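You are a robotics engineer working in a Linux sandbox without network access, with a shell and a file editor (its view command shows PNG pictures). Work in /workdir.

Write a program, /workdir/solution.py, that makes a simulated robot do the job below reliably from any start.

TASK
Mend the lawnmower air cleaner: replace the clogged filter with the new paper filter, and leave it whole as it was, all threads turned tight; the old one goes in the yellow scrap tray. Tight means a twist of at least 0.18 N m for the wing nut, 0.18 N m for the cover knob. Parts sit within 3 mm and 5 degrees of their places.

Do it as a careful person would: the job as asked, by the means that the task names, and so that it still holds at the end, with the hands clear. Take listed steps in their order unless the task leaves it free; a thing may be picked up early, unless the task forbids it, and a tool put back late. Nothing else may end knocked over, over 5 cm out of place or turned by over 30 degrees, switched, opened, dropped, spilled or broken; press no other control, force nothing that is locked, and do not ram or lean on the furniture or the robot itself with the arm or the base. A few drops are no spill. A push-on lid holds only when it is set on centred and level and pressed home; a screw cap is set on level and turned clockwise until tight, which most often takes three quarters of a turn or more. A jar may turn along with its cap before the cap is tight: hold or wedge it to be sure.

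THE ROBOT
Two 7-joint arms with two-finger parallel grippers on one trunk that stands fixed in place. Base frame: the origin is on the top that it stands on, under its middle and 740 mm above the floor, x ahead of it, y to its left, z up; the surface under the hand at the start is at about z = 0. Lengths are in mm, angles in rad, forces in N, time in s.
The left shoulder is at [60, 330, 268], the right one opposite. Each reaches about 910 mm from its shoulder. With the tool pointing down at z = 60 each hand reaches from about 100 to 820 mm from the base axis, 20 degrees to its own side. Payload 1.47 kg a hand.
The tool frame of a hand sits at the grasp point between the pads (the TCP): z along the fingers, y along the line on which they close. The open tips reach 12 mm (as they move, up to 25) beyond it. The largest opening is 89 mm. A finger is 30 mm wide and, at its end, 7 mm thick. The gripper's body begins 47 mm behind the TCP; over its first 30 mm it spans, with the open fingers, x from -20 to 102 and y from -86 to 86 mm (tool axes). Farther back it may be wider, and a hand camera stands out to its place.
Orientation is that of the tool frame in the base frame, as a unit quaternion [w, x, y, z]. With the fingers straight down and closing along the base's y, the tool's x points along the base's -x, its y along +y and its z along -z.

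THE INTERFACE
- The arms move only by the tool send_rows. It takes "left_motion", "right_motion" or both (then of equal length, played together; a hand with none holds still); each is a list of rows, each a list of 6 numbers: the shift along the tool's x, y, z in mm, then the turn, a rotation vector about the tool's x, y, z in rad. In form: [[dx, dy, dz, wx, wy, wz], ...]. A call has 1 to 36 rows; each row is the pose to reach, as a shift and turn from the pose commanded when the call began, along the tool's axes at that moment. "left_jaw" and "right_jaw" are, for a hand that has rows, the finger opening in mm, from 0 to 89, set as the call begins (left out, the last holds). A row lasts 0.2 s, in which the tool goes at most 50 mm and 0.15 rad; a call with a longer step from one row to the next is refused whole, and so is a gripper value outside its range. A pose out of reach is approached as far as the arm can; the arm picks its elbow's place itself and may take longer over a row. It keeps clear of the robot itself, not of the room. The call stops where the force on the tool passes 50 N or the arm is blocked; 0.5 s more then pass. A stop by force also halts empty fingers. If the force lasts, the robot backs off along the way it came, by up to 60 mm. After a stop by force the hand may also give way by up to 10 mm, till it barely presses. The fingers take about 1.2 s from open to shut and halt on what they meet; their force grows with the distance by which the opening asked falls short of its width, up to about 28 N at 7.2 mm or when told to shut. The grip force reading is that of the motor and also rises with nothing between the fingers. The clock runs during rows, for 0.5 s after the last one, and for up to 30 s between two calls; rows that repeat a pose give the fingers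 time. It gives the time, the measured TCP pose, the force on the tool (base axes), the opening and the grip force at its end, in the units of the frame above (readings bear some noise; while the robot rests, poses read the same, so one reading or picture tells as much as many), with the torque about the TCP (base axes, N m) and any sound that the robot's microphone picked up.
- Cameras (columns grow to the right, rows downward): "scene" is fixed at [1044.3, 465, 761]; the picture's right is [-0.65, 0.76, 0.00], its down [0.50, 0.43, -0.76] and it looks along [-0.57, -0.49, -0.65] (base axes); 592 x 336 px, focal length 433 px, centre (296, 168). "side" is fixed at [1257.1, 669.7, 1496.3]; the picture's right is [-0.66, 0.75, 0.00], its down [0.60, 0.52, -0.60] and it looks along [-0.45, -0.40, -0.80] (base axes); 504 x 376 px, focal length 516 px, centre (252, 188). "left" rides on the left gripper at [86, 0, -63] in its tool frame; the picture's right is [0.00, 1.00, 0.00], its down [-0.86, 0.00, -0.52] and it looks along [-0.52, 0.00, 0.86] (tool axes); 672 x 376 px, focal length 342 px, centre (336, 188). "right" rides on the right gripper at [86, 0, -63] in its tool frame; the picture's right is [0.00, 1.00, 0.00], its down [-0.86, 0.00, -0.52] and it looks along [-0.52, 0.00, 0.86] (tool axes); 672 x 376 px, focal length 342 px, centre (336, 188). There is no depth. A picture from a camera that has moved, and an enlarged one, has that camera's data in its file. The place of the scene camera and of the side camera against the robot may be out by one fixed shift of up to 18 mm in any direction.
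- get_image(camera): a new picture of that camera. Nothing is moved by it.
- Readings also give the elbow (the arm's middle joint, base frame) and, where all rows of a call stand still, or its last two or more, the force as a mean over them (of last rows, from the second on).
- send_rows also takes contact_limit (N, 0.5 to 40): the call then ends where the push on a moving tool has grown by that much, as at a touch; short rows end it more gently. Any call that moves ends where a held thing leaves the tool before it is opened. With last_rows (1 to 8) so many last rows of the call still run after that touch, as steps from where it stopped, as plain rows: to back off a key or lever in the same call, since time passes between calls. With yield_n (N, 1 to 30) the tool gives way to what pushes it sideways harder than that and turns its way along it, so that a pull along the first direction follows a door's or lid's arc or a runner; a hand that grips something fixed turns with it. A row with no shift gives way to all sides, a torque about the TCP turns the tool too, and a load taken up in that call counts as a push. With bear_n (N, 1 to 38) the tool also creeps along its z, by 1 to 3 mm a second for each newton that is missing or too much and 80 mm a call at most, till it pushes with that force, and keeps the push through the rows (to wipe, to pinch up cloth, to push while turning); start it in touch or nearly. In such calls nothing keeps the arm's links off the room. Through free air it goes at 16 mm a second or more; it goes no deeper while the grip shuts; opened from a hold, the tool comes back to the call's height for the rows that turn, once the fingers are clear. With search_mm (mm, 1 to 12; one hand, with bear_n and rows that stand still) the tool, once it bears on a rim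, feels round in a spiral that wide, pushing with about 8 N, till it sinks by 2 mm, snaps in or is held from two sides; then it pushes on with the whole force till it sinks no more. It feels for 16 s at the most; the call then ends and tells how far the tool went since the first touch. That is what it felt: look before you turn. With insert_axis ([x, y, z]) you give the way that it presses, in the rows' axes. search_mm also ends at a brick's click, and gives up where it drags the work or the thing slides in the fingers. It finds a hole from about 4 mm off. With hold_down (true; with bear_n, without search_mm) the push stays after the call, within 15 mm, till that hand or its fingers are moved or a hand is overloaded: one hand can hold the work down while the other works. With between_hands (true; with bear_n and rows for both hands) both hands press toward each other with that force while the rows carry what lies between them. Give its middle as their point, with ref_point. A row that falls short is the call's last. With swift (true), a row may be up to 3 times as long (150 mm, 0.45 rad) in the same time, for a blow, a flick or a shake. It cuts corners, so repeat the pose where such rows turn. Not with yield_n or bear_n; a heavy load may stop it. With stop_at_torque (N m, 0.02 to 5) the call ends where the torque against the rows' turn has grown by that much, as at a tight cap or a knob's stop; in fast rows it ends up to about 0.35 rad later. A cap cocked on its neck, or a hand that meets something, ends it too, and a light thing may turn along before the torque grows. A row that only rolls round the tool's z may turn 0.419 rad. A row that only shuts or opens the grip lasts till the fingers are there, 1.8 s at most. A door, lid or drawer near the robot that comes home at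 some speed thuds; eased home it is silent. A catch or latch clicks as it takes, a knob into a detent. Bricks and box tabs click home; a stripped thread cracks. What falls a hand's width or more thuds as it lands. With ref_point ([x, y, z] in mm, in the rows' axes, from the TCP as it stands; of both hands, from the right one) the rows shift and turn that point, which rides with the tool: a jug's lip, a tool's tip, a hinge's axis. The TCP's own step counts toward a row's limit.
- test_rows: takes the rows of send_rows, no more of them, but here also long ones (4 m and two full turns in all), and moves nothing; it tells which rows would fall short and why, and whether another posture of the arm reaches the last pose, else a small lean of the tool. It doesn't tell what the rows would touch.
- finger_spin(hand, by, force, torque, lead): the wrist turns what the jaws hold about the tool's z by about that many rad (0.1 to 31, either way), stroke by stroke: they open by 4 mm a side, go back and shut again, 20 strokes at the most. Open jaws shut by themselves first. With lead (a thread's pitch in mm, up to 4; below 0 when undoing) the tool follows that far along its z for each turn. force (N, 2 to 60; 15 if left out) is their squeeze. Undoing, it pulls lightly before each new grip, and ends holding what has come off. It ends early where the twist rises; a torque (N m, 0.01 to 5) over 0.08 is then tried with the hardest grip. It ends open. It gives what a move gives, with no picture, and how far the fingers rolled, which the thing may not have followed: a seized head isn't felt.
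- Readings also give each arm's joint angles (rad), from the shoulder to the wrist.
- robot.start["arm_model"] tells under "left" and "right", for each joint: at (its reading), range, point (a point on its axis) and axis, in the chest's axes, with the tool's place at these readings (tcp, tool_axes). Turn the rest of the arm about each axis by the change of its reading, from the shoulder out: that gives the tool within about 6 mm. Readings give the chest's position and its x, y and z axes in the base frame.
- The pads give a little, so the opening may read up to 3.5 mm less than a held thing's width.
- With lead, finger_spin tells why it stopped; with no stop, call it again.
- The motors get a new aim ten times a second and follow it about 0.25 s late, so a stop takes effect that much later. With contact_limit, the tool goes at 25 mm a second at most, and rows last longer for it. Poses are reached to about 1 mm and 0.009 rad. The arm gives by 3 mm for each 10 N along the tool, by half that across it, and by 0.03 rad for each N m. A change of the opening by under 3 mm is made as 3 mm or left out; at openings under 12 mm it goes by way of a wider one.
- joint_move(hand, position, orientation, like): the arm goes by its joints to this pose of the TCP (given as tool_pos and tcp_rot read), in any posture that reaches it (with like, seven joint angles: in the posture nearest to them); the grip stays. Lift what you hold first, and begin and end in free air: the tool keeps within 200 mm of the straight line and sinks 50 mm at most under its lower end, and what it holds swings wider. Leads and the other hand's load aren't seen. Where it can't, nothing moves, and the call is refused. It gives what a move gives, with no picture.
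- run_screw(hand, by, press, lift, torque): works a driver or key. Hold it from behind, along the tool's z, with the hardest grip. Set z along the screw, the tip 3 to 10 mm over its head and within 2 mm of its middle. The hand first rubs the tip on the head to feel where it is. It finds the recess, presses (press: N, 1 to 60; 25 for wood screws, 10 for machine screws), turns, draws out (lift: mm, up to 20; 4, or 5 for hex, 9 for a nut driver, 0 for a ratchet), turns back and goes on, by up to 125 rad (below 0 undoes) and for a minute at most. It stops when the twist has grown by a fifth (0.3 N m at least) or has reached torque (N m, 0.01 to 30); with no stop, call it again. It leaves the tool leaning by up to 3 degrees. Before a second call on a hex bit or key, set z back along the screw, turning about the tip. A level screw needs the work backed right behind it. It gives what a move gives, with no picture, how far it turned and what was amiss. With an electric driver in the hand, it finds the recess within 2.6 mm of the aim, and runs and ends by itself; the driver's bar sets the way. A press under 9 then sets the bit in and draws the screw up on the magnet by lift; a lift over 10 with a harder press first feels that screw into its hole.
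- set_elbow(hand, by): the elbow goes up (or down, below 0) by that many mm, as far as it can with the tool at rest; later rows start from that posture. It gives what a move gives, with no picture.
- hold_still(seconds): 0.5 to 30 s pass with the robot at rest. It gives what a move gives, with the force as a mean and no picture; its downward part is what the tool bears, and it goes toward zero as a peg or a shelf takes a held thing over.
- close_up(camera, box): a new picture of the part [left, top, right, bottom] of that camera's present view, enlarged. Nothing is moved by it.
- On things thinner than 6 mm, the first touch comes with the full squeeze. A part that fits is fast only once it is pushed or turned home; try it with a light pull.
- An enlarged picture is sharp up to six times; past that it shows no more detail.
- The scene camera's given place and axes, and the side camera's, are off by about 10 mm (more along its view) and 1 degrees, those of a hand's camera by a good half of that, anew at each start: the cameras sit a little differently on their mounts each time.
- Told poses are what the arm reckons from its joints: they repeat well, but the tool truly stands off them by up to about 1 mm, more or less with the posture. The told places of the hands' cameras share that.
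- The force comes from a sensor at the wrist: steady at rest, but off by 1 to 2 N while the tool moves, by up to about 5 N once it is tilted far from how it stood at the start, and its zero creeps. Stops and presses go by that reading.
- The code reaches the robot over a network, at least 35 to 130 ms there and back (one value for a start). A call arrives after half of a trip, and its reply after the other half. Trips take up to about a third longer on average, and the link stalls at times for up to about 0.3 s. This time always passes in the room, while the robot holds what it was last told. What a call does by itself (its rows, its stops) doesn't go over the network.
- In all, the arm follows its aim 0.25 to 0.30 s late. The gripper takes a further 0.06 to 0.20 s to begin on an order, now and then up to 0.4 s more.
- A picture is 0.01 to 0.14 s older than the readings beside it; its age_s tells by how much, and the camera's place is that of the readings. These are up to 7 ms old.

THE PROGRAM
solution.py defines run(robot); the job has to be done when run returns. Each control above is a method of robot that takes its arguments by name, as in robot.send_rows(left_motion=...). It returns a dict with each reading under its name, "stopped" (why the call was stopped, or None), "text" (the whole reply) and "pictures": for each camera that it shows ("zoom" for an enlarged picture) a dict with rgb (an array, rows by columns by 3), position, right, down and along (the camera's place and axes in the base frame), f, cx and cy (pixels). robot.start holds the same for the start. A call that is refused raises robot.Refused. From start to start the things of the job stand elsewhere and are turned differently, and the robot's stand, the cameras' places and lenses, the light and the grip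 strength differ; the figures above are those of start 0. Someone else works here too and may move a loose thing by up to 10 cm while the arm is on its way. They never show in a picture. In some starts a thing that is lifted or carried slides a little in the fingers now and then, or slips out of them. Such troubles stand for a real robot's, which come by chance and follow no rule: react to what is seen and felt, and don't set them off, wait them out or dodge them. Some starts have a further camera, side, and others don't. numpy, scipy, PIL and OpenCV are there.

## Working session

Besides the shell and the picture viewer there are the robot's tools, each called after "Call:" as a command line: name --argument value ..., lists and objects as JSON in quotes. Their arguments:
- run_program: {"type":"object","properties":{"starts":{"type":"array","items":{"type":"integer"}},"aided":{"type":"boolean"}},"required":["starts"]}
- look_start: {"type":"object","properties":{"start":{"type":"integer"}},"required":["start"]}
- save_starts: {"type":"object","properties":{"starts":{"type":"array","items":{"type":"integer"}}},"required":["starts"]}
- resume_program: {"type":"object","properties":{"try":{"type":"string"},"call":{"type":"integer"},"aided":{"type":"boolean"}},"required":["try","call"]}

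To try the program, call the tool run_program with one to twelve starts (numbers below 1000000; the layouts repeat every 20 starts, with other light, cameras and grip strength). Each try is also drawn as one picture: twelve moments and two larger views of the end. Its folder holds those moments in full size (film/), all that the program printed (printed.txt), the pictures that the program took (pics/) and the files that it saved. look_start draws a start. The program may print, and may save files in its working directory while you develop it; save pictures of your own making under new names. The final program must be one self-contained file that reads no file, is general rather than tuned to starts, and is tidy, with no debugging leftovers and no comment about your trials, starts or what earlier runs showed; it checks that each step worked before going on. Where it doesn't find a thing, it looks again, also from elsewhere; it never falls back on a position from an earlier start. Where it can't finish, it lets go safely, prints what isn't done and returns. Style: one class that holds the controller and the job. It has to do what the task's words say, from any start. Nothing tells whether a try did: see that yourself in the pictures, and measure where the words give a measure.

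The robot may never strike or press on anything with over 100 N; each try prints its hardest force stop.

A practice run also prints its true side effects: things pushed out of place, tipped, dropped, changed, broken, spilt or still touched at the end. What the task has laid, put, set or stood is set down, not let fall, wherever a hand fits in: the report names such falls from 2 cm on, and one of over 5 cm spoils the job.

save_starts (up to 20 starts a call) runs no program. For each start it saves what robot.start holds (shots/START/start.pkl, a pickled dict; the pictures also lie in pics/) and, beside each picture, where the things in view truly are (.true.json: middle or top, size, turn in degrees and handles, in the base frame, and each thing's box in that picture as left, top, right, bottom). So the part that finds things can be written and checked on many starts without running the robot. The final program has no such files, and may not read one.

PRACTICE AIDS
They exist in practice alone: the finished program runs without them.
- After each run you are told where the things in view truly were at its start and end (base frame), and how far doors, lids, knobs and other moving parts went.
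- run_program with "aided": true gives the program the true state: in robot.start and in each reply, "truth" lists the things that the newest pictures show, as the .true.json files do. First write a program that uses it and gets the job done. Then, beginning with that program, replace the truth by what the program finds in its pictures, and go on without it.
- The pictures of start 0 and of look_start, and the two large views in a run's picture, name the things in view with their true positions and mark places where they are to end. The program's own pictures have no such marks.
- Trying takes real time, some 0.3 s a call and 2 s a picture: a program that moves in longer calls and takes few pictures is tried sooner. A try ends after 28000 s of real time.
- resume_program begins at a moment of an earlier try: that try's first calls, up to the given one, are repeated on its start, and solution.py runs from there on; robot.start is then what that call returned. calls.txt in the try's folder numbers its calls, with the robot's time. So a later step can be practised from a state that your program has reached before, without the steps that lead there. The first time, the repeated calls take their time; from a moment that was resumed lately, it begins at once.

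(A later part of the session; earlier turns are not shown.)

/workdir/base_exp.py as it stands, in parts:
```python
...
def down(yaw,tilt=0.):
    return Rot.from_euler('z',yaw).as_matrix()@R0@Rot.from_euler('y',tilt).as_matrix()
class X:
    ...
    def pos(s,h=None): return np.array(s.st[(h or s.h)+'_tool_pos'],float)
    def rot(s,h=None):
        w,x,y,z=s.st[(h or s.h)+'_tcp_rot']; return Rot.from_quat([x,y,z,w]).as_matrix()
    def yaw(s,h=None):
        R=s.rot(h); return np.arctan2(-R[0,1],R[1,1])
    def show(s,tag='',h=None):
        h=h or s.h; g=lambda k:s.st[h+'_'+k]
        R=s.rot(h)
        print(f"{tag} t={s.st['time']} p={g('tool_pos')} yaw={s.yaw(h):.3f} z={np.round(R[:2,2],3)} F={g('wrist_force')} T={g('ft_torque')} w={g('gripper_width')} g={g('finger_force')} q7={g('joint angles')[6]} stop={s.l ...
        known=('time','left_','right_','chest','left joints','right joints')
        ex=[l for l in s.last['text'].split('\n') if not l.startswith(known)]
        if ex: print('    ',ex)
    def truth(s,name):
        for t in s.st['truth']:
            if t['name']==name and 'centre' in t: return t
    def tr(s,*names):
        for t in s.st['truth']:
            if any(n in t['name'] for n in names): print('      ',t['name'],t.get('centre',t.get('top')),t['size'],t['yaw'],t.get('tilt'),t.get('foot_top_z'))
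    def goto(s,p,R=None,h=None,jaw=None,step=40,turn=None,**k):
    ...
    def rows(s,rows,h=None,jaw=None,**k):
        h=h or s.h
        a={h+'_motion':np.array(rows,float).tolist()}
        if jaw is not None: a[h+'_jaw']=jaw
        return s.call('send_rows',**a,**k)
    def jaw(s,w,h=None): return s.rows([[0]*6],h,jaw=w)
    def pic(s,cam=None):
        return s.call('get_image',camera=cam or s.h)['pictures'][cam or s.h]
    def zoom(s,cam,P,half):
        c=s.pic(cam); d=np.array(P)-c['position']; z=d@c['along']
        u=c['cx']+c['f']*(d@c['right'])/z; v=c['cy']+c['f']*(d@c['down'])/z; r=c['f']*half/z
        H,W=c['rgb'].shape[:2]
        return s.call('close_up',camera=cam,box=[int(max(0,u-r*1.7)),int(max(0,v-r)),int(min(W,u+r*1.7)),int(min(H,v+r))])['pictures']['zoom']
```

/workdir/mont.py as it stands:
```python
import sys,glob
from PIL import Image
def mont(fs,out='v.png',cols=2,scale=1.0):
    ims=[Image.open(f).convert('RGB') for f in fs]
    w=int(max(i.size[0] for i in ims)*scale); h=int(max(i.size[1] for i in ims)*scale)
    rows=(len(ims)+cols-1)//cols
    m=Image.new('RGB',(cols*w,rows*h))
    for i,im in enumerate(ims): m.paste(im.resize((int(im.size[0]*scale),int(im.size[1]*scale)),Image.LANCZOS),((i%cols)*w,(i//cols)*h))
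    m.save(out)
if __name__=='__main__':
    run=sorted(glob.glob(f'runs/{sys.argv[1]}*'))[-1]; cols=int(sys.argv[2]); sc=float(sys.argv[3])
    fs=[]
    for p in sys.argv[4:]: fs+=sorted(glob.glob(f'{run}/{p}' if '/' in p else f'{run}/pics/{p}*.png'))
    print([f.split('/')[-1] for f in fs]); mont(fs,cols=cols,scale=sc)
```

Call:
resume_program --try "runs/006_start1" --call 56 --aided true

```text
start 1: the program ran to its end; ended at 383 s after 98 calls; force stops 0; side effects: ac nut is still touched; picture: runs/007_start1/film.png
truly, at the start (base frame, mm): mower carburettor middle [357.0, 60.0, 84.0], turned -88.0 degrees; paper filter middle [386.0, -177.0, 26.0], turned -145.0 degrees; air filter cover middle [357.0, 60.0, 113.0], turned -88.0 degrees; cover knob middle [357.0, 60.0, 163.0], turned -88.0 degrees; yellow scrap tray top [458.0, 270.0, 4.0], turned -90.0 degrees
truly, at the end (base frame, mm): mower carburettor middle [357.0, 60.0, 84.0], turned -88.0 degrees; paper filter middle [386.0, -177.0, 26.0], turned -145.0 degrees; air filter cover middle [521.0, -98.0, 41.0], turned -88.0 degrees; wing nut middle [356.0, 61.0, 195.0], turned 90.0 degrees; cover knob middle [250.0, -99.0, 10.0], turned 88.0 degrees; clogged filter middle [357.0, 60.0, 104.0], turned -88.0 degrees; yellow scrap tray top [458.0, 270.0, 4.0], turned -90.0 degrees; yellow scrap tray middle [458.0, 270.0, 18.0], turned -90.0 degrees; pliers middle [148.0, 250.0, 8.0], turned -92.0 degrees; leaflet middle [698.0, 137.0, 133.0], turned -87.0 degrees
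=[357.2, 59.6, 156.8] yaw=-3.108 z=[ 0.002 -0.002] F=[0.3, -1.2, 0.7] T=[-0.02, 0.04, 0.04] w=33.9 g=28.2 q7=0.897 stop=None
1 266.7 w 33.9 [0.3, -1.2, 0.7] [-2.5, -0.1, 1.5] [0.04, 0.15, -0.01] [-1.2, 2.49, -2.88] [356.   59.9 157.5] [355.9  59.9 157.5] ([357.0, 60.0, 138.0], -92.0, 0)
2 276.8 w 33.9 [-0.1, -2.4, 1.3] [4.2, 0.1, 0.4] [-0.12, -0.05, -0.01] [4.61, 0.34, -1.34] [357.8  60.  158.4] [357.8  60.  158.4] ([357.0, 60.0, 139.0], 88.0, 0)
3 287.3 w 33.9 [0.8, -0.5, 0.6] [2.9, -1.0, 0.8] [0.16, 0.05, -0.02] [4.15, 0.53, -2.83] [357.   59.8 158.7] [356.9  59.8 158.7] ([357.0, 60.0, 139.0], -91.0, 0)
4 297.6 w 33.9 [0.3, 0.1, 1.0] [0.6, -0.4, 0.9] [0.04, 0.05, 0.0] [1.85, 1.29, -3.95] [356.7  59.8 159.1] [356.7  59.8 159.1] ([357.0, 60.0, 140.0], 89.0, 0)
5 307.5 w 33.9 [0.4, -0.3, 0.9] [-2.0, -0.6, 1.4] [0.02, 0.14, -0.02] [-1.75, 0.77, -1.07] [356.1  59.8 161. ] [356.2  59.8 161. ] ([357.0, 60.0, 141.0], -91.0, 0)
6 317.5 w 33.9 [0.3, -1.4, 1.0] [0.7, -0.2, 0.9] [0.03, 0.05, -0.01] [1.71, 1.32, -3.87] [356.7  59.8 161.1] [356.7  59.8 161.1] ([357.0, 60.0, 141.0], 89.0, 0)
7 327.7 w 33.9 [0.2, -1.8, 1.3] [-0.7, -2.6, 1.8] [-0.02, 0.08, -0.02] [0.69, -1.14, -2.67] [356.5  59.8 161.5] [356.6  59.8 161.5] ([357.0, 60.0, 142.0], -91.0, 0)
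8 337.8 w 33.9 [0.5, -0.9, 0.7] [0.6, -0.4, 1.2] [0.0, 0.14, 0.0] [0.69, -1.69, -2.66] [356.3  60.  162.5] [356.3  60.  162.6] ([357.0, 60.0, 143.0], 89.0, 0)
9 348.7 w 33.9 [0.7, -2.5, 0.9] [3.1, -0.2, 0.7] [-0.02, 0.05, 0.01] [4.29, 1.06, -3.06] [357.2  59.9 162.9] [357.2  59.9 162.9] ([357.0, 60.0, 143.0], -91.0, 0)
10 358.7 w 33.9 [0.6, -0.6, 0.9] [-2.4, -2.7, 2.7] [-0.01, 0.18, -0.02] [-1.6, -0.97, -1.6] [356.2  59.9 164.1] [356.2  59.9 164.1] ([357.0, 60.0, 144.0], 89.0, 0)
11 369.1 w 33.9 [0.5, -1.5, 1.5] [0.1, -0.5, 1.1] [0.02, 0.09, -0.01] [1.7, 1.3, -3.76] [356.4  59.6 163.8] [356.4  59.6 163.8] ([357.0, 60.0, 145.0], -90.0, 0)
12 379.3 w 33.9 [0.2, -1.0, 1.1] [0.6, 0.0, 0.4] [-0.03, 0.03, 0.01] [0.54, -0.11, 0.53] [356.5  59.7 164.2] [356.4  59.8 166.3] ([356.0, 61.0, 147.0], 90.0, 0)
more t=380.5 p=[356.3, 59.7, 169.3] yaw=0.034 z=[-0.     0.002] F=[0.4, 0.2, 0.2] T=[-0.03, 0.07, 0.01] w=33.9 g=27.9 q7=-2.218 stop=None
       wing nut [356.0, 60.0, 150.0] [34.0, 16.0, 14.0] 90.0 0 [142.0, 157.0]
lift t=383.0 p=[356.3, 59.8, 215.1] yaw=0.034 z=[-0.     0.002] F=[0.5, -0.1, 0.5] T=[0.01, 0.08, 0.01] w=33.9 g=27.3 q7=-2.234 stop=None
       wing nut [356.0, 60.0, 195.0] [34.0, 16.0, 14.0] 90.0 0 [188.0, 202.0]
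```

```bash
cd /workdir; cat runs/007*/printed.txt | head -20
```

```text
grip t=253.2 p=[356.1, 59.7, 156.3] yaw=-3.106 z=[0. 0.] F=[0.6, 2.4, 0.6] T=[0.13, 0.0, 0.02] w=33.9 g=27.9 q7=0.881 stop=None
0 256.8 w 33.9 [0.6, 2.4, 0.6] [1.0, 0.3, 1.1] [0.02, 0.07, 0.0] [1.97, 1.74, -3.07] [356.8  59.9 157.1] [356.8  59.9 157.1] ([357.0, 60.0, 138.0], 88.0, 0)
grip t=263.2 p=[357.2, 59.6, 156.8] yaw=-3.108 z=[ 0.002 -0.002] F=[0.3, -1.2, 0.7] T=[-0.02, 0.04, 0.04] w=33.9 g=28.2 q7=0.897 stop=None
1 266.7 w 33.9 [0.3, -1.2, 0.7] [-2.5, -0.1, 1.5] [0.04, 0.15, -0.01] [-1.2, 2.49, -2.88] [356.   59.9 157.5] [355.9  59.9 157.5] ([357.0, 60.0, 138.0], -92.0, 0)
2 276.8 w 33.9 [-0.1, -2.4, 1.3] [4.2, 0.1, 0.4] [-0.12, -0.05, -0.01] [4.61, 0.34, -1.34] [357.8  60.  158.4] [357.8  60.  158.4] ([357.0, 60.0, 139.0], 88.0, 0)
3 287.3 w 33.9 [0.8, -0.5, 0.6] [2.9, -1.0, 0.8] [0.16, 0.05, -0.02] [4.15, 0.53, -2.83] [357.   59.8 158.7] [356.9  59.8 158.7] ([357.0, 60.0, 139.0], -91.0, 0)
4 297.6 w 33.9 [0.3, 0.1, 1.0] [0.6, -0.4, 0.9] [0.04, 0.05, 0.0] [1.85, 1.29, -3.95] [356.7  59.8 159.1] [356.7  59.8 159.1] ([357.0, 60.0, 140.0], 89.0, 0)
5 307.5 w 33.9 [0.4, -0.3, 0.9] [-2.0, -0.6, 1.4] [0.02, 0.14, -0.02] [-1.75, 0.77, -1.07] [356.1  59.8 161. ] [356.2  59.8 161. ] ([357.0, 60.0, 141.0], -91.0, 0)
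6 317.5 w 33.9 [0.3, -1.4, 1.0] [0.7, -0.2, 0.9] [0.03, 0.05, -0.01] [1.71, 1.32, -3.87] [356.7  59.8 161.1] [356.7  59.8 161.1] ([357.0, 60.0, 141.0], 89.0, 0)
7 327.7 w 33.9 [0.2, -1.8, 1.3] [-0.7, -2.6, 1.8] [-0.02, 0.08, -0.02] [0.69, -1.14, -2.67] [356.5  59.8 161.5] [356.6  59.8 161.5] ([357.0, 60.0, 142.0], -91.0, 0)
8 337.8 w 33.9 [0.5, -0.9, 0.7] [0.6, -0.4, 1.2] [0.0, 0.14, 0.0] [0.69, -1.69, -2.66] [356.3  60.  162.5] [356.3  60.  162.6] ([357.0, 60.0, 143.0], 89.0, 0)
9 348.7 w 33.9 [0.7, -2.5, 0.9] [3.1, -0.2, 0.7] [-0.02, 0.05, 0.01] [4.29, 1.06, -3.06] [357.2  59.9 162.9] [357.2  59.9 162.9] ([357.0, 60.0, 143.0], -91.0, 0)
10 358.7 w 33.9 [0.6, -0.6, 0.9] [-2.4, -2.7, 2.7] [-0.01, 0.18, -0.02] [-1.6, -0.97, -1.6] [356.2  59.9 164.1] [356.2  59.9 164.1] ([357.0, 60.0, 144.0], 89.0, 0)
11 369.1 w 33.9 [0.5, -1.5, 1.5] [0.1, -0.5, 1.1] [0.02, 0.09, -0.01] [1.7, 1.3, -3.76] [356.4  59.6 163.8] [356.4  59.6 163.8] ([357.0, 60.0, 145.0], -90.0, 0)
12 379.3 w 33.9 [0.2, -1.0, 1.1] [0.6, 0.0, 0.4] [-0.03, 0.03, 0.01] [0.54, -0.11, 0.53] [356.5  59.7 164.2] [356.4  59.8 166.3] ([356.0, 61.0, 147.0], 90.0, 0)
more t=380.5 p=[356.3, 59.7, 169.3] yaw=0.034 z=[-0.     0.002] F=[0.4, 0.2, 0.2] T=[-0.03, 0.07, 0.01] w=33.9 g=27.9 q7=-2.218 stop=None
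       wing nut [356.0, 60.0, 150.0] [34.0, 16.0, 14.0] 90.0 0 [142.0, 157.0]
lift t=383.0 p=[356.3, 59.8, 215.1] yaw=0.034 z=[-0.     0.002] F=[0.5, -0.1, 0.5] T=[0.01, 0.08, 0.01] w=33.9 g=27.3 q7=-2.234 stop=None
       wing nut [356.0, 60.0, 195.0] [34.0, 16.0, 14.0] 90.0 0 [188.0, 202.0]
```

```bash
cd /workdir; cat > e5.py <<'E'
def run(robot):
    x=X(robot)
    c=np.array([356.6,60,163.]); Y=0.034
    P=np.array([330,-90,0.])
    x.goto(P+[0,0,215]); x.goto(P+[0,0,40]); 
    x.goto(P+[0,0,10],contact_limit=3); x.show('set'); x.pic(); x.tr('wing')
    x.jaw(50); x.goto(P+[0,0,80]); x.zoom('right',P+[0,0,7],30); x.tr('wing'); x.goto(P+[0,0,220])
    x.goto([c[0],c[1],220],down(-1.0),jaw=75); x.zoom('right',[c[0],c[1],140],35)
    # positioning study
    cmd=np.zeros(3); p0=x.pos(); R=x.rot()
    for d in ([10,0,0],[-10,0,0],[10,0,0],[-10,0,0],[0,0,0],[.3,0,0],[.3,0,0],[.3,0,0],[.3,0,0],[.3,0,0],[-.3,0,0],[-.3,0,0],[-.3,0,0],[-.3,0,0],[-.3,0,0],[0,0,10],[0,0,-10],[0,0,10],[0,0,-10],[0,0,.3],[0,0,.3],[0,0,.3],[0,0,.3],[0,10,0],[0,-10,0],[0,10,0],[0,-10,0]):
        x.rows([[*d,0,0,0]]); cmd+=d
        print(d,np.round(R.T@(x.pos()-p0)-cmd,1),np.round(Rot.from_matrix(R.T@x.rot()).as_rotvec()*1000))
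    x.goto([c[0],c[1],220],down(-1.0))
    x.goto([c[0],c[1],136],down(-1.0),step=15); x.show('down')
    x.rows([[0]*6]*2,jaw=0); x.show('grip'); x.pic(); x.tr('clog')
    x.goto([c[0],c[1],240],step=8); x.show('lift'); x.pic(); x.tr('clog')
    T=np.array([450,245,0.])
    x.goto(T+[0,0,240]); x.show('tray');x.goto(T+[0,0,80]); x.show('tray')
    x.goto(T+[0,0,50],contact_limit=4); x.show('set'); x.pic(); x.tr('clog')
    x.jaw(70); x.goto(T+[0,0,220]); x.pic(); x.tr('clog')
    x.goto([c[0],c[1],200],down(-1.0),jaw=75); x.pic(); x.zoom('right',[c[0],c[1],110],55); x.zoom('scene',[c[0],c[1],120],70)
E
cat base_exp.py e5.py > solution.py
```

```text
(no output)
```

Call:
resume_program --try "runs/007_start1" --call 154 --aided true

```text
start 1: the program ran to its end; ended at 436 s after 58 calls; force stops 0; side effects: none; picture: runs/008_start1/film.png
truly, at the start (base frame, mm): mower carburettor middle [357.0, 60.0, 84.0], turned -88.0 degrees; paper filter middle [386.0, -177.0, 26.0], turned -145.0 degrees; air filter cover middle [357.0, 60.0, 113.0], turned -88.0 degrees; cover knob middle [357.0, 60.0, 163.0], turned -88.0 degrees; yellow scrap tray top [458.0, 270.0, 4.0], turned -90.0 degrees
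truly, at the end (base frame, mm): mower carburettor middle [357.0, 60.0, 84.0], turned -88.0 degrees; paper filter middle [386.0, -177.0, 26.0], turned -145.0 degrees; air filter cover middle [521.0, -98.0, 41.0], turned -88.0 degrees; wing nut middle [330.0, -89.0, 7.0], turned 90.0 degrees; cover knob middle [250.0, -99.0, 10.0], turned 88.0 degrees; clogged filter middle [450.0, 246.0, 30.0], turned -88.0 degrees; yellow scrap tray top [458.0, 270.0, 4.0], turned -90.0 degrees; yellow scrap tray middle [458.0, 270.0, 18.0], turned -90.0 degrees; pliers middle [148.0, 250.0, 8.0], turned -92.0 degrees; leaflet middle [698.0, 137.0, 133.0], turned -87.0 degrees
, 0, 0] [-0.4  0.4  0.2] [0. 0. 0.]
[0.3, 0, 0] [-0.8  0.5  0.2] [0. 0. 0.]
[0.3, 0, 0] [-1.1  0.5  0.2] [0. 0. 0.]
[0.3, 0, 0] [-1.4  0.5  0.2] [0. 0. 0.]
[0.3, 0, 0] [-0.1  0.3  0.6] [0. 0. 0.]
[-0.3, 0, 0] [0.1 0.2 0.6] [0. 0. 0.]
[-0.3, 0, 0] [-1.1  0.3  0.4] [0. 0. 0.]
[-0.3, 0, 0] [-0.7  0.2  0.4] [0. 0. 0.]
[-0.3, 0, 0] [-0.4  0.2  0.4] [0. 0. 0.]
[-0.3, 0, 0] [-0.2  0.3  0.4] [0. 0. 0.]
[0, 0, 10] [-0.9 -0.1  0.1] [0. 0. 0.]
[0, 0, -10] [-0.1  0.4 -0. ] [0. 0. 0.]
[0, 0, 10] [-0.7 -0.1  0.1] [0. 0. 0.]
[0, 0, -10] [-0.2  0.3  0.1] [0. 0. 0.]
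[0, 0, 0.3] [-0.4  0.4 -0.2] [0. 0. 0.]
[0, 0, 0.3] [-0.4  0.4 -0.5] [0. 0. 0.]
[0, 0, 0.3] [-0.3  0.5  0.2] [0. 0. 0.]
[0, 0, 0.3] [-0.3  0.5 -0.2] [0. 0. 0.]
[0, 10, 0] [-1.1  0.4  0.3] [0. 0. 0.]
[0, -10, 0] [-0.9  0.4  0.2] [0. 0. 0.]
[0, 10, 0] [-0.9  0.6  0.4] [0. 0. 0.]
[0, -10, 0] [-0.8  0.1 -0. ] [0. 0. 0.]
down t=419.5 p=[356.7, 60.1, 135.4] yaw=-0.999 z=[ 0.004 -0.   ] F=[0.4, 0.2, 0.7] T=[-0.04, 0.07, 0.01] w=74.9 g=0.1 q7=-1.164 stop=None
grip t=421.1 p=[357.0, 59.8, 135.7] yaw=-1.003 z=[-0.003  0.004] F=[0.5, 0.4, 1.0] T=[-0.05, 0.08, 0.01] w=56.0 g=27.4 q7=-1.166 stop=None
       clogged filter [357.0, 61.0, 104.0] [56.0, 56.0, 52.0] -88.0 0 [78.0, 130.0]
lift t=424.6 p=[355.8, 60.3, 240.2] yaw=-1.003 z=[-0.003  0.004] F=[0.8, 0.3, 0.3] T=[-0.05, 0.13, 0.01] w=56.0 g=27.2 q7=-1.201 stop=None
       clogged filter [356.0, 61.0, 208.0] [56.0, 56.0, 52.0] -88.0 0 [182.0, 234.0]
tray t=426.7 p=[446.5, 238.3, 239.6] yaw=-1.003 z=[0.001 0.002] F=[0.4, 0.2, 0.1] T=[-0.04, 0.05, 0.01] w=56.0 g=26.7 q7=-1.115 stop=None
     ['right hand out of reach, approached as far as the arm can: row 6 (row 6: the arm is stretched; short by 8.0 mm and 0.0 rad)']
tray t=429.0 p=[450.3, 246.8, 81.3] yaw=-1.003 z=[-0.002  0.001] F=[0.5, 0.1, 0.0] T=[-0.02, 0.09, 0.01] w=56.0 g=26.7 q7=-1.038 stop=None
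set t=430.8 p=[450.4, 245.7, 61.6] yaw=-1.003 z=[-0.003  0.004] F=[0.4, -0.1, 1.2] T=[-0.02, 0.09, 0.02] w=56.0 g=26.2 q7=-1.035 stop=stopped in row 1 (right hand): the force on the tool changed by as much as was asked; the commanded pose now lies on the row's line, as far along as the tool got
     ["stopped in row 1 (right hand): the force on the tool changed by as much as was asked; the commanded pose now lies on the row's line, as far along as the tool got"]
       clogged filter [450.0, 246.0, 30.0] [56.0, 56.0, 52.0] -88.0 0 [4.0, 56.0]
       clogged filter [450.0, 246.0, 30.0] [56.0, 56.0, 52.0] -88.0 0 [4.0, 56.0]
```

```bash
cd /workdir; cat runs/008*/printed.txt | head -33; ls runs/008*/pics | grep png | tr '\n' ' '; tail -1 runs/008*/calls.txt
```

```text
set t=388.4 p=[330.3, -90.3, 26.5] yaw=0.034 z=[-0.     0.002] F=[0.2, 0.0, 1.4] T=[-0.05, 0.07, 0.01] w=33.9 g=28.0 q7=-2.436 stop=stopped in row 1 (right hand): the force on the tool changed by as much as was asked; the commanded pose now lies on the row's line, as far along as the tool got
     ["stopped in row 1 (right hand): the force on the tool changed by as much as was asked; the commanded pose now lies on the row's line, as far along as the tool got"]
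       wing nut [330.0, -89.0, 7.0] [34.0, 16.0, 14.0] 90.0 0 [0.0, 14.0]
       wing nut [330.0, -89.0, 7.0] [34.0, 16.0, 14.0] 90.0 0 [0.0, 14.0]
[10, 0, 0] [-0.1  0.2  0.4] [-1. -2.  0.]
[-10, 0, 0] [-0.5  0.3 -0.4] [0. 0. 0.]
[10, 0, 0] [-0.7  0.   0.1] [-1. -2.  0.]
[-10, 0, 0] [-0.2  0.3  0.1] [0. 0. 0.]
[0, 0, 0] [-0.2  0.5  0.2] [0. 0. 0.]
[0.3, 0, 0] [-0.4  0.4  0.2] [0. 0. 0.]
[0.3, 0, 0] [-0.8  0.5  0.2] [0. 0. 0.]
[0.3, 0, 0] [-1.1  0.5  0.2] [0. 0. 0.]
[0.3, 0, 0] [-1.4  0.5  0.2] [0. 0. 0.]
[0.3, 0, 0] [-0.1  0.3  0.6] [0. 0. 0.]
[-0.3, 0, 0] [0.1 0.2 0.6] [0. 0. 0.]
[-0.3, 0, 0] [-1.1  0.3  0.4] [0. 0. 0.]
[-0.3, 0, 0] [-0.7  0.2  0.4] [0. 0. 0.]
[-0.3, 0, 0] [-0.4  0.2  0.4] [0. 0. 0.]
[-0.3, 0, 0] [-0.2  0.3  0.4] [0. 0. 0.]
[0, 0, 10] [-0.9 -0.1  0.1] [0. 0. 0.]
[0, 0, -10] [-0.1  0.4 -0. ] [0. 0. 0.]
[0, 0, 10] [-0.7 -0.1  0.1] [0. 0. 0.]
[0, 0, -10] [-0.2  0.3  0.1] [0. 0. 0.]
[0, 0, 0.3] [-0.4  0.4 -0.2] [0. 0. 0.]
[0, 0, 0.3] [-0.4  0.4 -0.5] [0. 0. 0.]
[0, 0, 0.3] [-0.3  0.5  0.2] [0. 0. 0.]
[0, 0, 0.3] [-0.3  0.5 -0.2] [0. 0. 0.]
[0, 10, 0] [-1.1  0.4  0.3] [0. 0. 0.]
[0, -10, 0] [-0.9  0.4  0.2] [0. 0. 0.]
[0, 10, 0] [-0.9  0.6  0.4] [0. 0. 0.]
[0, -10, 0] [-0.8  0.1 -0. ] [0. 0. 0.]
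down t=419.5 p=[356.7, 60.1, 135.4] yaw=-0.999 z=[ 0.004 -0.   ] F=[0.4, 0.2, 0.7] T=[-0.04, 0.07, 0.01] w=74.9 g=0.1 q7=-1.164 stop=None
grip t=421.1 p=[357.0, 59.8, 135.7] yaw=-1.003 z=[-0.003  0.004] F=[0.5, 0.4, 1.0] T=[-0.05, 0.08, 0.01] w=56.0 g=27.4 q7=-1.166 stop=None
173_zoom.png 177_right.png 180_right.png 181_zoom.png 184_right.png 185_zoom.png 218_right.png 220_right.png 224_right.png 227_right.png 229_right.png 230_right.png 231_zoom.png 232_scene.png 233_zoom.png 212 435.8 s close_up
```

```bash
cd /workdir; python3 mont.py 008 3 0.8 173 181 185 218 220 227 229 231 233
```

```text
['173_zoom.png', '181_zoom.png', '185_zoom.png', '218_right.png', '220_right.png', '227_right.png', '229_right.png', '231_zoom.png', '233_zoom.png']
```

View /workdir/v.png

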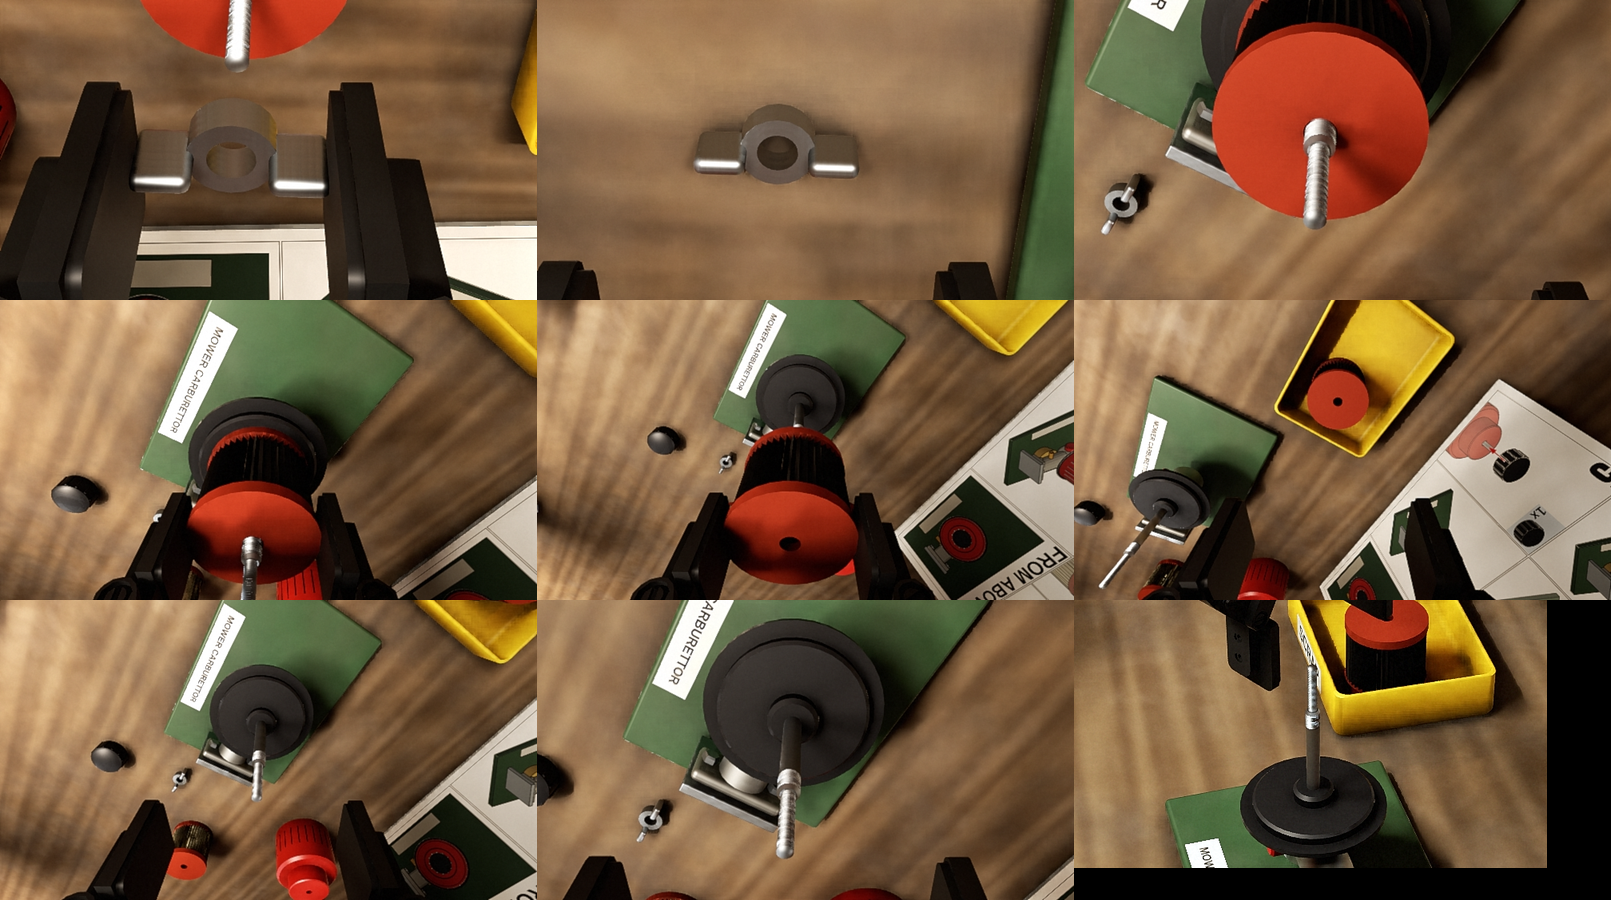

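```bash
cd /workdir; cat > e6.py <<'E'
def screw(x,c,z,Y,pitch,name,opening=48):
    for k in range(20):
        if k:
            x.goto([c[0],c[1],z],down(Y),step=10)
            x.rows([[0]*6]*2,jaw=0)
        f0=x.st['right_wrist_force']
        if k==0: x.rows([[0,0,0,0,0,np.pi*i/10] for i in range(1,11)],bear_n=4)
        else: x.rows([[0,0,pitch/2*i/10,0,0,np.pi*i/10] for i in range(1,11)],stop_at_torque=0.12)
        f1=x.st['right_wrist_force']; t1=x.st['right_ft_torque']; p1=x.pos()
        t=x.truth(name)
        print(k,x.st['time'],'w',x.st['right_gripper_width'],f0,f1,t1,p1,round(x.yaw(),2),t and (t['centre'],t['yaw'],t['tilt']),x.last['stopped'])
        if x.last['stopped']:
            for j in range(8):
                x.rows([[0,0,0,0,0,0.04]]); t=x.truth(name); print('   ',x.st['right_ft_torque'],round(x.yaw(),3),t['yaw'],x.st['right_gripper_width'],x.truth('mower carburettor')['yaw'])
                if x.st['right_ft_torque'][2]>0.3: break
            x.jaw(opening); return
        z=p1[2]
        x.jaw(opening)
        x.rows([[0,0,0,0,0,-np.pi*i/8] for i in range(1,9)])
def run(robot):
    x=X(robot)
    c=np.array([356.6,59.6,163.]); Y=-1.0
    P=np.array([385.7,-177.7,0.])
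    x.goto(P+[0,0,200],jaw=75); x.goto(P+[0,0,58],step=20); x.rows([[0]*6]*2,jaw=0); x.show('grip')
    x.goto(P+[0,0,245]); x.goto([c[0],c[1],245]); x.goto([c[0],c[1],232]); x.pic(); x.tr('paper')
    x.goto([c[0],c[1],125],step=10,contact_limit=4); x.show('ins'); x.pic(); x.tr('paper')
    x.jaw(75); x.goto([c[0],c[1],220]); x.tr('paper')
    P=np.array([330.3,-90.3,0.]); Y=0.034
    x.goto(P+[0,0,220],down(Y),jaw=48); x.goto(P+[0,0,60]); x.goto(P+[0,0,26.5],step=10); x.rows([[0]*6]*2,jaw=0); x.show('grip')
    x.goto(P+[0,0,210]); x.goto([c[0],c[1],210]); x.goto([c[0],c[1],200]); x.pic(); x.tr('wing')
    x.goto([c[0],c[1],150],step=5,contact_limit=3); x.show('ins'); x.pic(); x.tr('wing')
    screw(x,c,0,Y,1.25,'wing nut')
    x.goto([c[0],c[1],220]); x.pic(); x.tr('wing','paper')
    P=np.array([520.5,-99.,0.]); Y=-2.0
    x.goto(P+[0,0,220],down(Y),jaw=70); x.goto(P+[0,0,85.5],step=20); x.rows([[0]*6]*2,jaw=0); x.show('grip')
    x.goto(P+[0,0,270]); x.goto([c[0],c[1],270]); x.goto([c[0],c[1],190],step=10); x.pic(); x.tr('cover')
    x.goto([c[0],c[1],150],step=5,contact_limit=4); x.show('ins'); x.pic(); x.tr('cover')
    x.jaw(70); x.goto([c[0],c[1],220]); x.tr('cover')
    P=np.array([249.6,-99.8,0.]); Y=0
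    x.goto([c[0],c[1],220],down(Y)); x.goto(P+[0,0,220],down(Y),jaw=48); x.goto(P+[0,0,60]); x.goto(P+[0,0,26.5],step=10); x.rows([[0]*6]*2,jaw=0); x.show('grip')
    x.goto(P+[0,0,210]); x.goto([c[0],c[1],210]); x.goto([c[0],c[1],200]); x.pic(); x.tr('knob')
    x.goto([c[0],c[1],170],step=5,contact_limit=3); x.show('ins'); x.pic(); x.tr('knob')
    screw(x,c,0,Y,1.0,'cover knob')
    x.goto([c[0],c[1],260]); x.pic(); x.tr('knob','cover')
E
cat base_exp.py e6.py > solution.py
```

```text
(no output)
```

Call:
resume_program --try "runs/008_start1" --call 212 --aided true

```text
start 1: the program ran to its end; ended at 716 s after 174 calls; force stops 0; side effects: none; picture: runs/009_start1/film.png
truly, at the start (base frame, mm): mower carburettor middle [357.0, 60.0, 84.0], turned -88.0 degrees; paper filter middle [386.0, -177.0, 26.0], turned -145.0 degrees; air filter cover middle [357.0, 60.0, 113.0], turned -88.0 degrees; cover knob middle [357.0, 60.0, 163.0], turned -88.0 degrees; yellow scrap tray top [458.0, 270.0, 4.0], turned -90.0 degrees
truly, at the end (base frame, mm): mower carburettor middle [357.0, 60.0, 84.0], turned -88.0 degrees; paper filter middle [357.0, 60.0, 104.0], turned -145.0 degrees; air filter cover middle [357.0, 61.0, 113.0], turned -88.0 degrees; cover knob middle [357.0, 60.0, 164.0], turned 81.0 degrees; clogged filter middle [450.0, 246.0, 30.0], turned -88.0 degrees; yellow scrap tray top [458.0, 270.0, 4.0], turned -90.0 degrees; yellow scrap tray middle [458.0, 270.0, 18.0], turned -90.0 degrees; leaflet middle [698.0, 137.0, 133.0], turned -87.0 degrees; pliers middle [148.0, 250.0, 8.0], turned -92.0 degrees
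] w=33.9 g=28.4 q7=-2.161 stop=stopped in row 5 (right hand): the force on the tool changed by as much as was asked; the commanded pose now lies on the row's line, as far along as the tool got
     ["stopped in row 5 (right hand): the force on the tool changed by as much as was asked; the commanded pose now lies on the row's line, as far along as the tool got"]
       cover knob [357.0, 60.0, 168.0] [34.0, 34.0, 19.0] 88.0 0 [159.0, 178.0]
0 612.9 w 33.9 [0.5, 0.3, 1.3] [2.6, -0.7, 4.4] [-0.26, 0.21, 0.05] [357.1  60.  184.8] 3.13 ([357.0, 60.0, 168.0], -93.0, 0) None
1 622.5 w 33.9 [0.7, 1.4, 0.5] [-2.4, 0.9, 1.3] [-0.06, -0.01, 0.04] [356.2  60.2 185. ] 3.14 ([357.0, 60.0, 168.0], 87.0, 0) None
2 631.5 w 33.9 [1.1, 2.6, 0.5] [0.6, 0.4, 0.6] [-0.02, 0.08, 0.03] [356.4  59.7 184.8] 3.14 ([357.0, 60.0, 167.0], -93.0, 0) None
3 640.7 w 33.9 [0.7, 2.2, 0.5] [1.2, 2.7, 0.3] [0.22, 0.04, 0.05] [356.7  59.9 184.3] -3.14 ([357.0, 60.0, 167.0], 87.0, 0) None
4 649.6 w 33.9 [0.7, 1.8, 0.5] [0.6, 0.6, 0.5] [-0.05, 0.1, 0.03] [356.5  59.8 184. ] 3.14 ([357.0, 60.0, 166.0], -93.0, 0) None
5 658.0 w 33.9 [0.7, 0.6, 0.8] [0.6, 0.5, 0.5] [-0.04, 0.1, 0.01] [356.8  59.9 183.1] -3.14 ([357.0, 60.0, 166.0], 87.0, 0) None
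6 666.8 w 33.9 [0.7, 1.2, 0.1] [-2.4, 0.8, 0.7] [-0.05, 0.11, 0.05] [356.3  60.1 182.8] 3.14 ([357.0, 60.0, 166.0], -93.0, 0) None
7 675.2 w 33.9 [1.1, 2.7, 0.5] [-1.4, 0.2, 0.7] [0.03, 0.12, 0.0] [356.4  59.9 182.5] 3.14 ([357.0, 60.0, 165.0], 87.0, 0) None
8 683.6 w 33.9 [0.8, 1.4, 0.4] [-2.4, 1.5, 0.4] [-0.12, 0.07, 0.05] [356.6  59.9 182.4] 3.13 ([357.0, 60.0, 165.0], -94.0, 0) None
9 692.2 w 33.9 [0.7, 0.2, 0.9] [3.3, 0.0, 0.3] [0.01, 0.1, 0.02] [357.   59.9 181.1] 3.14 ([357.0, 60.0, 164.0], 86.0, 0) None
10 700.6 w 33.9 [1.8, 1.5, 0.7] [-0.6, -0.8, 3.1] [0.25, 0.03, 0.03] [356.3  59.7 181.1] 3.14 ([357.0, 60.0, 164.0], -94.0, 0) None
11 709.8 w 33.6 [1.3, 1.0, 0.0] [1.2, 0.3, 0.5] [0.22, 0.1, -0.11] [356.9  59.9 181. ] -3.04 ([357.0, 60.0, 164.0], 91.0, 0) stopped in row 10 (right hand): the torque grew by the amount asked; the commanded pose is now the measured one
    [-0.09, 0.03, 0.17] -3.07 90.0 33.6 -88.0
    [-0.25, 0.1, 0.15] -3.11 87.0 33.9 -88.0
    [0.03, 0.06, 0.14] 3.134 85.0 33.9 -88.0
    [0.19, 0.16, 0.3] 3.092 83.0 33.9 -88.0
    [0.32, 0.06, 0.31] 3.058 81.0 33.9 -88.0
       air filter cover [357.0, 61.0, 113.0] [77.0, 77.0, 82.0] -88.0 0 [72.0, 154.0]
       cover knob [357.0, 60.0, 164.0] [34.0, 34.0, 19.0] 81.0 0 [154.0, 173.0]
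```

```bash
cd /workdir; cat runs/009*/printed.txt | grep -v "\[\"stopped" | cut -c1-170 | head -48
```

```text
grip t=442.7 p=[385.8, -177.0, 57.2] yaw=-0.999 z=[-0.    -0.004] F=[0.5, 0.0, 0.8] T=[0.0, 0.08, 0.02] w=56.0 g=27.3 q7=-1.702 stop=None
       paper filter [357.0, 59.0, 201.0] [56.0, 56.0, 52.0] -145.0 0 [175.0, 227.0]
ins t=452.1 p=[356.4, 59.8, 135.1] yaw=-0.999 z=[-0.    -0.004] F=[0.1, 0.4, 1.3] T=[-0.07, 0.06, 0.01] w=56.0 g=27.3 q7=-1.127 stop=stopped in row 11 (right hand): the f
       paper filter [357.0, 60.0, 104.0] [56.0, 56.0, 52.0] -145.0 0 [78.0, 130.0]
       paper filter [357.0, 60.0, 104.0] [56.0, 56.0, 52.0] -145.0 0 [78.0, 130.0]
grip t=461.6 p=[330.7, -90.6, 26.7] yaw=0.032 z=[-0.     0.006] F=[0.5, 0.0, 0.6] T=[-0.03, 0.07, 0.02] w=33.9 g=27.6 q7=-2.419 stop=None
       wing nut [356.0, 60.0, 179.0] [34.0, 16.0, 14.0] 90.0 0 [172.0, 186.0]
ins t=468.6 p=[356.9, 59.8, 164.3] yaw=0.032 z=[0.002 0.006] F=[0.7, 0.4, 1.1] T=[-0.04, 0.06, 0.01] w=33.9 g=27.8 q7=-2.204 stop=stopped in row 9 (right hand): the force
       wing nut [357.0, 60.0, 144.0] [34.0, 16.0, 14.0] 90.0 0 [137.0, 151.0]
0 471.3 w 33.9 [0.7, 0.4, 1.1] [-2.2, -1.2, 5.7] [-0.06, 0.16, 0.05] [355.8  59.7 163.4] -3.11 ([357.0, 60.0, 144.0], -90.0, 0) None
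1 480.9 w 33.9 [0.4, -2.4, 1.2] [0.6, 0.1, 0.5] [-0.03, 0.11, 0.04] [356.6  59.9 162.5] -3.11 ([357.0, 60.0, 143.0], 90.0, 0) None
2 489.6 w 33.9 [-0.1, -0.4, 3.4] [-0.4, -0.7, 3.5] [-0.01, 0.07, 0.04] [356.1  59.9 162.9] -3.11 ([357.0, 60.0, 143.0], -90.0, 0) None
3 498.0 w 33.9 [0.6, 1.7, 1.0] [1.9, 3.0, 0.7] [0.02, 0.05, 0.04] [356.8  59.9 162.2] -3.11 ([357.0, 60.0, 142.0], 90.0, 0) None
4 506.4 w 33.9 [0.7, 1.9, 0.9] [-2.1, 1.0, 1.3] [-0.09, 0.15, 0.03] [356.4  59.8 162.3] -3.11 ([357.0, 60.0, 141.0], -90.0, 0) None
5 515.0 w 33.9 [0.5, 2.5, 0.6] [1.9, 3.5, 0.2] [-0.05, 0.1, 0.05] [356.5  59.7 162.1] -3.11 ([357.0, 60.0, 141.0], 90.0, 0) None
6 523.4 w 33.9 [0.4, 2.1, 0.7] [0.3, 0.1, 0.8] [-0.02, 0.04, 0.03] [356.8  59.7 162.5] -3.12 ([357.0, 60.0, 140.0], -90.0, 0) None
7 531.5 w 33.9 [0.2, 0.0, 0.8] [0.9, 0.6, 1.2] [-0.03, 0.09, 0.02] [356.5  59.7 162.3] -3.11 ([357.0, 60.0, 139.0], 90.0, 0) None
8 539.7 w 33.9 [0.6, 2.1, 0.7] [-2.1, 0.7, 1.1] [-0.04, 0.11, 0.05] [355.8  59.9 161.3] -3.11 ([357.0, 60.0, 139.0], -90.0, 0) None
9 548.2 w 33.9 [0.7, 0.4, 1.1] [3.3, 0.1, 0.3] [-0.03, 0.16, 0.03] [357.3  59.8 160.7] -3.11 ([357.0, 60.0, 138.0], 89.0, 0) None
10 556.6 w 33.9 [0.3, 0.2, 0.7] [0.9, 1.3, 0.7] [-0.03, 0.07, 0.02] [356.7  59.7 160.7] -3.12 ([357.0, 60.0, 138.0], -91.0, 0) None
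11 565.0 w 33.9 [0.6, 1.6, 0.6] [-1.8, 0.9, 0.8] [0.09, 0.17, 0.15] [356.2  59.8 159.9] -3.11 ([357.0, 60.0, 137.0], 89.0, 0) None
12 571.8 w 33.9 [0.4, 0.8, 0.5] [1.1, 0.8, 0.4] [0.14, 0.07, -0.16] [357.3  59.7 159.9] -0.18 ([357.0, 60.0, 137.0], 79.0, 0) stopped in row 3 (right hand): the torque gr
    [-0.06, 0.02, 0.21] -0.21 79.0 33.9 -88.0
    [0.03, 0.11, 0.3] -0.251 79.0 33.9 -88.0
    [-0.07, 0.08, 0.32] -0.287 78.0 33.9 -88.0
       paper filter [357.0, 60.0, 104.0] [56.0, 56.0, 52.0] -145.0 0 [78.0, 130.0]
       wing nut [357.0, 60.0, 137.0] [34.0, 16.0, 14.0] 78.0 0 [130.0, 144.0]
grip t=583.3 p=[520.4, -98.5, 85.2] yaw=-1.998 z=[-0.004 -0.   ] F=[-0.1, 0.1, 1.1] T=[-0.01, 0.04, 0.02] w=47.6 g=27.2 q7=-0.614 stop=None
       air filter cover [356.0, 59.0, 145.0] [77.0, 77.0, 82.0] -88.0 0 [104.0, 186.0]
       cover knob [250.0, -99.0, 10.0] [34.0, 34.0, 19.0] 88.0 0 [0.0, 19.0]
ins t=591.5 p=[356.7, 60.2, 157.0] yaw=-1.998 z=[-0.001  0.002] F=[0.6, 0.1, 1.0] T=[0.01, 0.06, 0.02] w=47.6 g=27.1 q7=-0.164 stop=stopped in row 8 (right hand): the for
       air filter cover [357.0, 61.0, 113.0] [77.0, 77.0, 82.0] -88.0 0 [72.0, 154.0]
       cover knob [250.0, -99.0, 10.0] [34.0, 34.0, 19.0] 88.0 0 [0.0, 19.0]
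       air filter cover [357.0, 61.0, 113.0] [77.0, 77.0, 82.0] -88.0 0 [72.0, 154.0]
       cover knob [250.0, -99.0, 10.0] [34.0, 34.0, 19.0] 88.0 0 [0.0, 19.0]
grip t=603.7 p=[249.3, -100.2, 26.6] yaw=-0.008 z=[0.002 0.004] F=[0.4, 0.2, 0.8] T=[-0.04, 0.08, 0.02] w=33.9 g=28.2 q7=-2.349 stop=None
       cover knob [357.0, 60.0, 183.0] [34.0, 34.0, 19.0] 88.0 0 [174.0, 193.0]
ins t=610.2 p=[355.9, 59.7, 185.2] yaw=-0.008 z=[0.002 0.002] F=[0.5, 0.3, 1.3] T=[-0.03, 0.1, 0.03] w=33.9 g=28.4 q7=-2.161 stop=stopped in row 5 (right hand): the force
       cover knob [357.0, 60.0, 168.0] [34.0, 34.0, 19.0] 88.0 0 [159.0, 178.0]
0 612.9 w 33.9 [0.5, 0.3, 1.3] [2.6, -0.7, 4.4] [-0.26, 0.21, 0.05] [357.1  60.  184.8] 3.13 ([357.0, 60.0, 168.0], -93.0, 0) None
1 622.5 w 33.9 [0.7, 1.4, 0.5] [-2.4, 0.9, 1.3] [-0.06, -0.01, 0.04] [356.2  60.2 185. ] 3.14 ([357.0, 60.0, 168.0], 87.0, 0) None
2 631.5 w 33.9 [1.1, 2.6, 0.5] [0.6, 0.4, 0.6] [-0.02, 0.08, 0.03] [356.4  59.7 184.8] 3.14 ([357.0, 60.0, 167.0], -93.0, 0) None
3 640.7 w 33.9 [0.7, 2.2, 0.5] [1.2, 2.7, 0.3] [0.22, 0.04, 0.05] [356.7  59.9 184.3] -3.14 ([357.0, 60.0, 167.0], 87.0, 0) None
4 649.6 w 33.9 [0.7, 1.8, 0.5] [0.6, 0.6, 0.5] [-0.05, 0.1, 0.03] [356.5  59.8 184. ] 3.14 ([357.0, 60.0, 166.0], -93.0, 0) None
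5 658.0 w 33.9 [0.7, 0.6, 0.8] [0.6, 0.5, 0.5] [-0.04, 0.1, 0.01] [356.8  59.9 183.1] -3.14 ([357.0, 60.0, 166.0], 87.0, 0) None
6 666.8 w 33.9 [0.7, 1.2, 0.1] [-2.4, 0.8, 0.7] [-0.05, 0.11, 0.05] [356.3  60.1 182.8] 3.14 ([357.0, 60.0, 166.0], -93.0, 0) None
7 675.2 w 33.9 [1.1, 2.7, 0.5] [-1.4, 0.2, 0.7] [0.03, 0.12, 0.0] [356.4  59.9 182.5] 3.14 ([357.0, 60.0, 165.0], 87.0, 0) None
8 683.6 w 33.9 [0.8, 1.4, 0.4] [-2.4, 1.5, 0.4] [-0.12, 0.07, 0.05] [356.6  59.9 182.4] 3.13 ([357.0, 60.0, 165.0], -94.0, 0) None
```

```bash
cd /workdir; python3 -c "
from mont import mont
mont([f'shots/{s}/pics/000_side.png' for s in (5,6,2,8,11,13,10,3,19)],cols=3,scale=1.2)"
```

```text
(no output)
```

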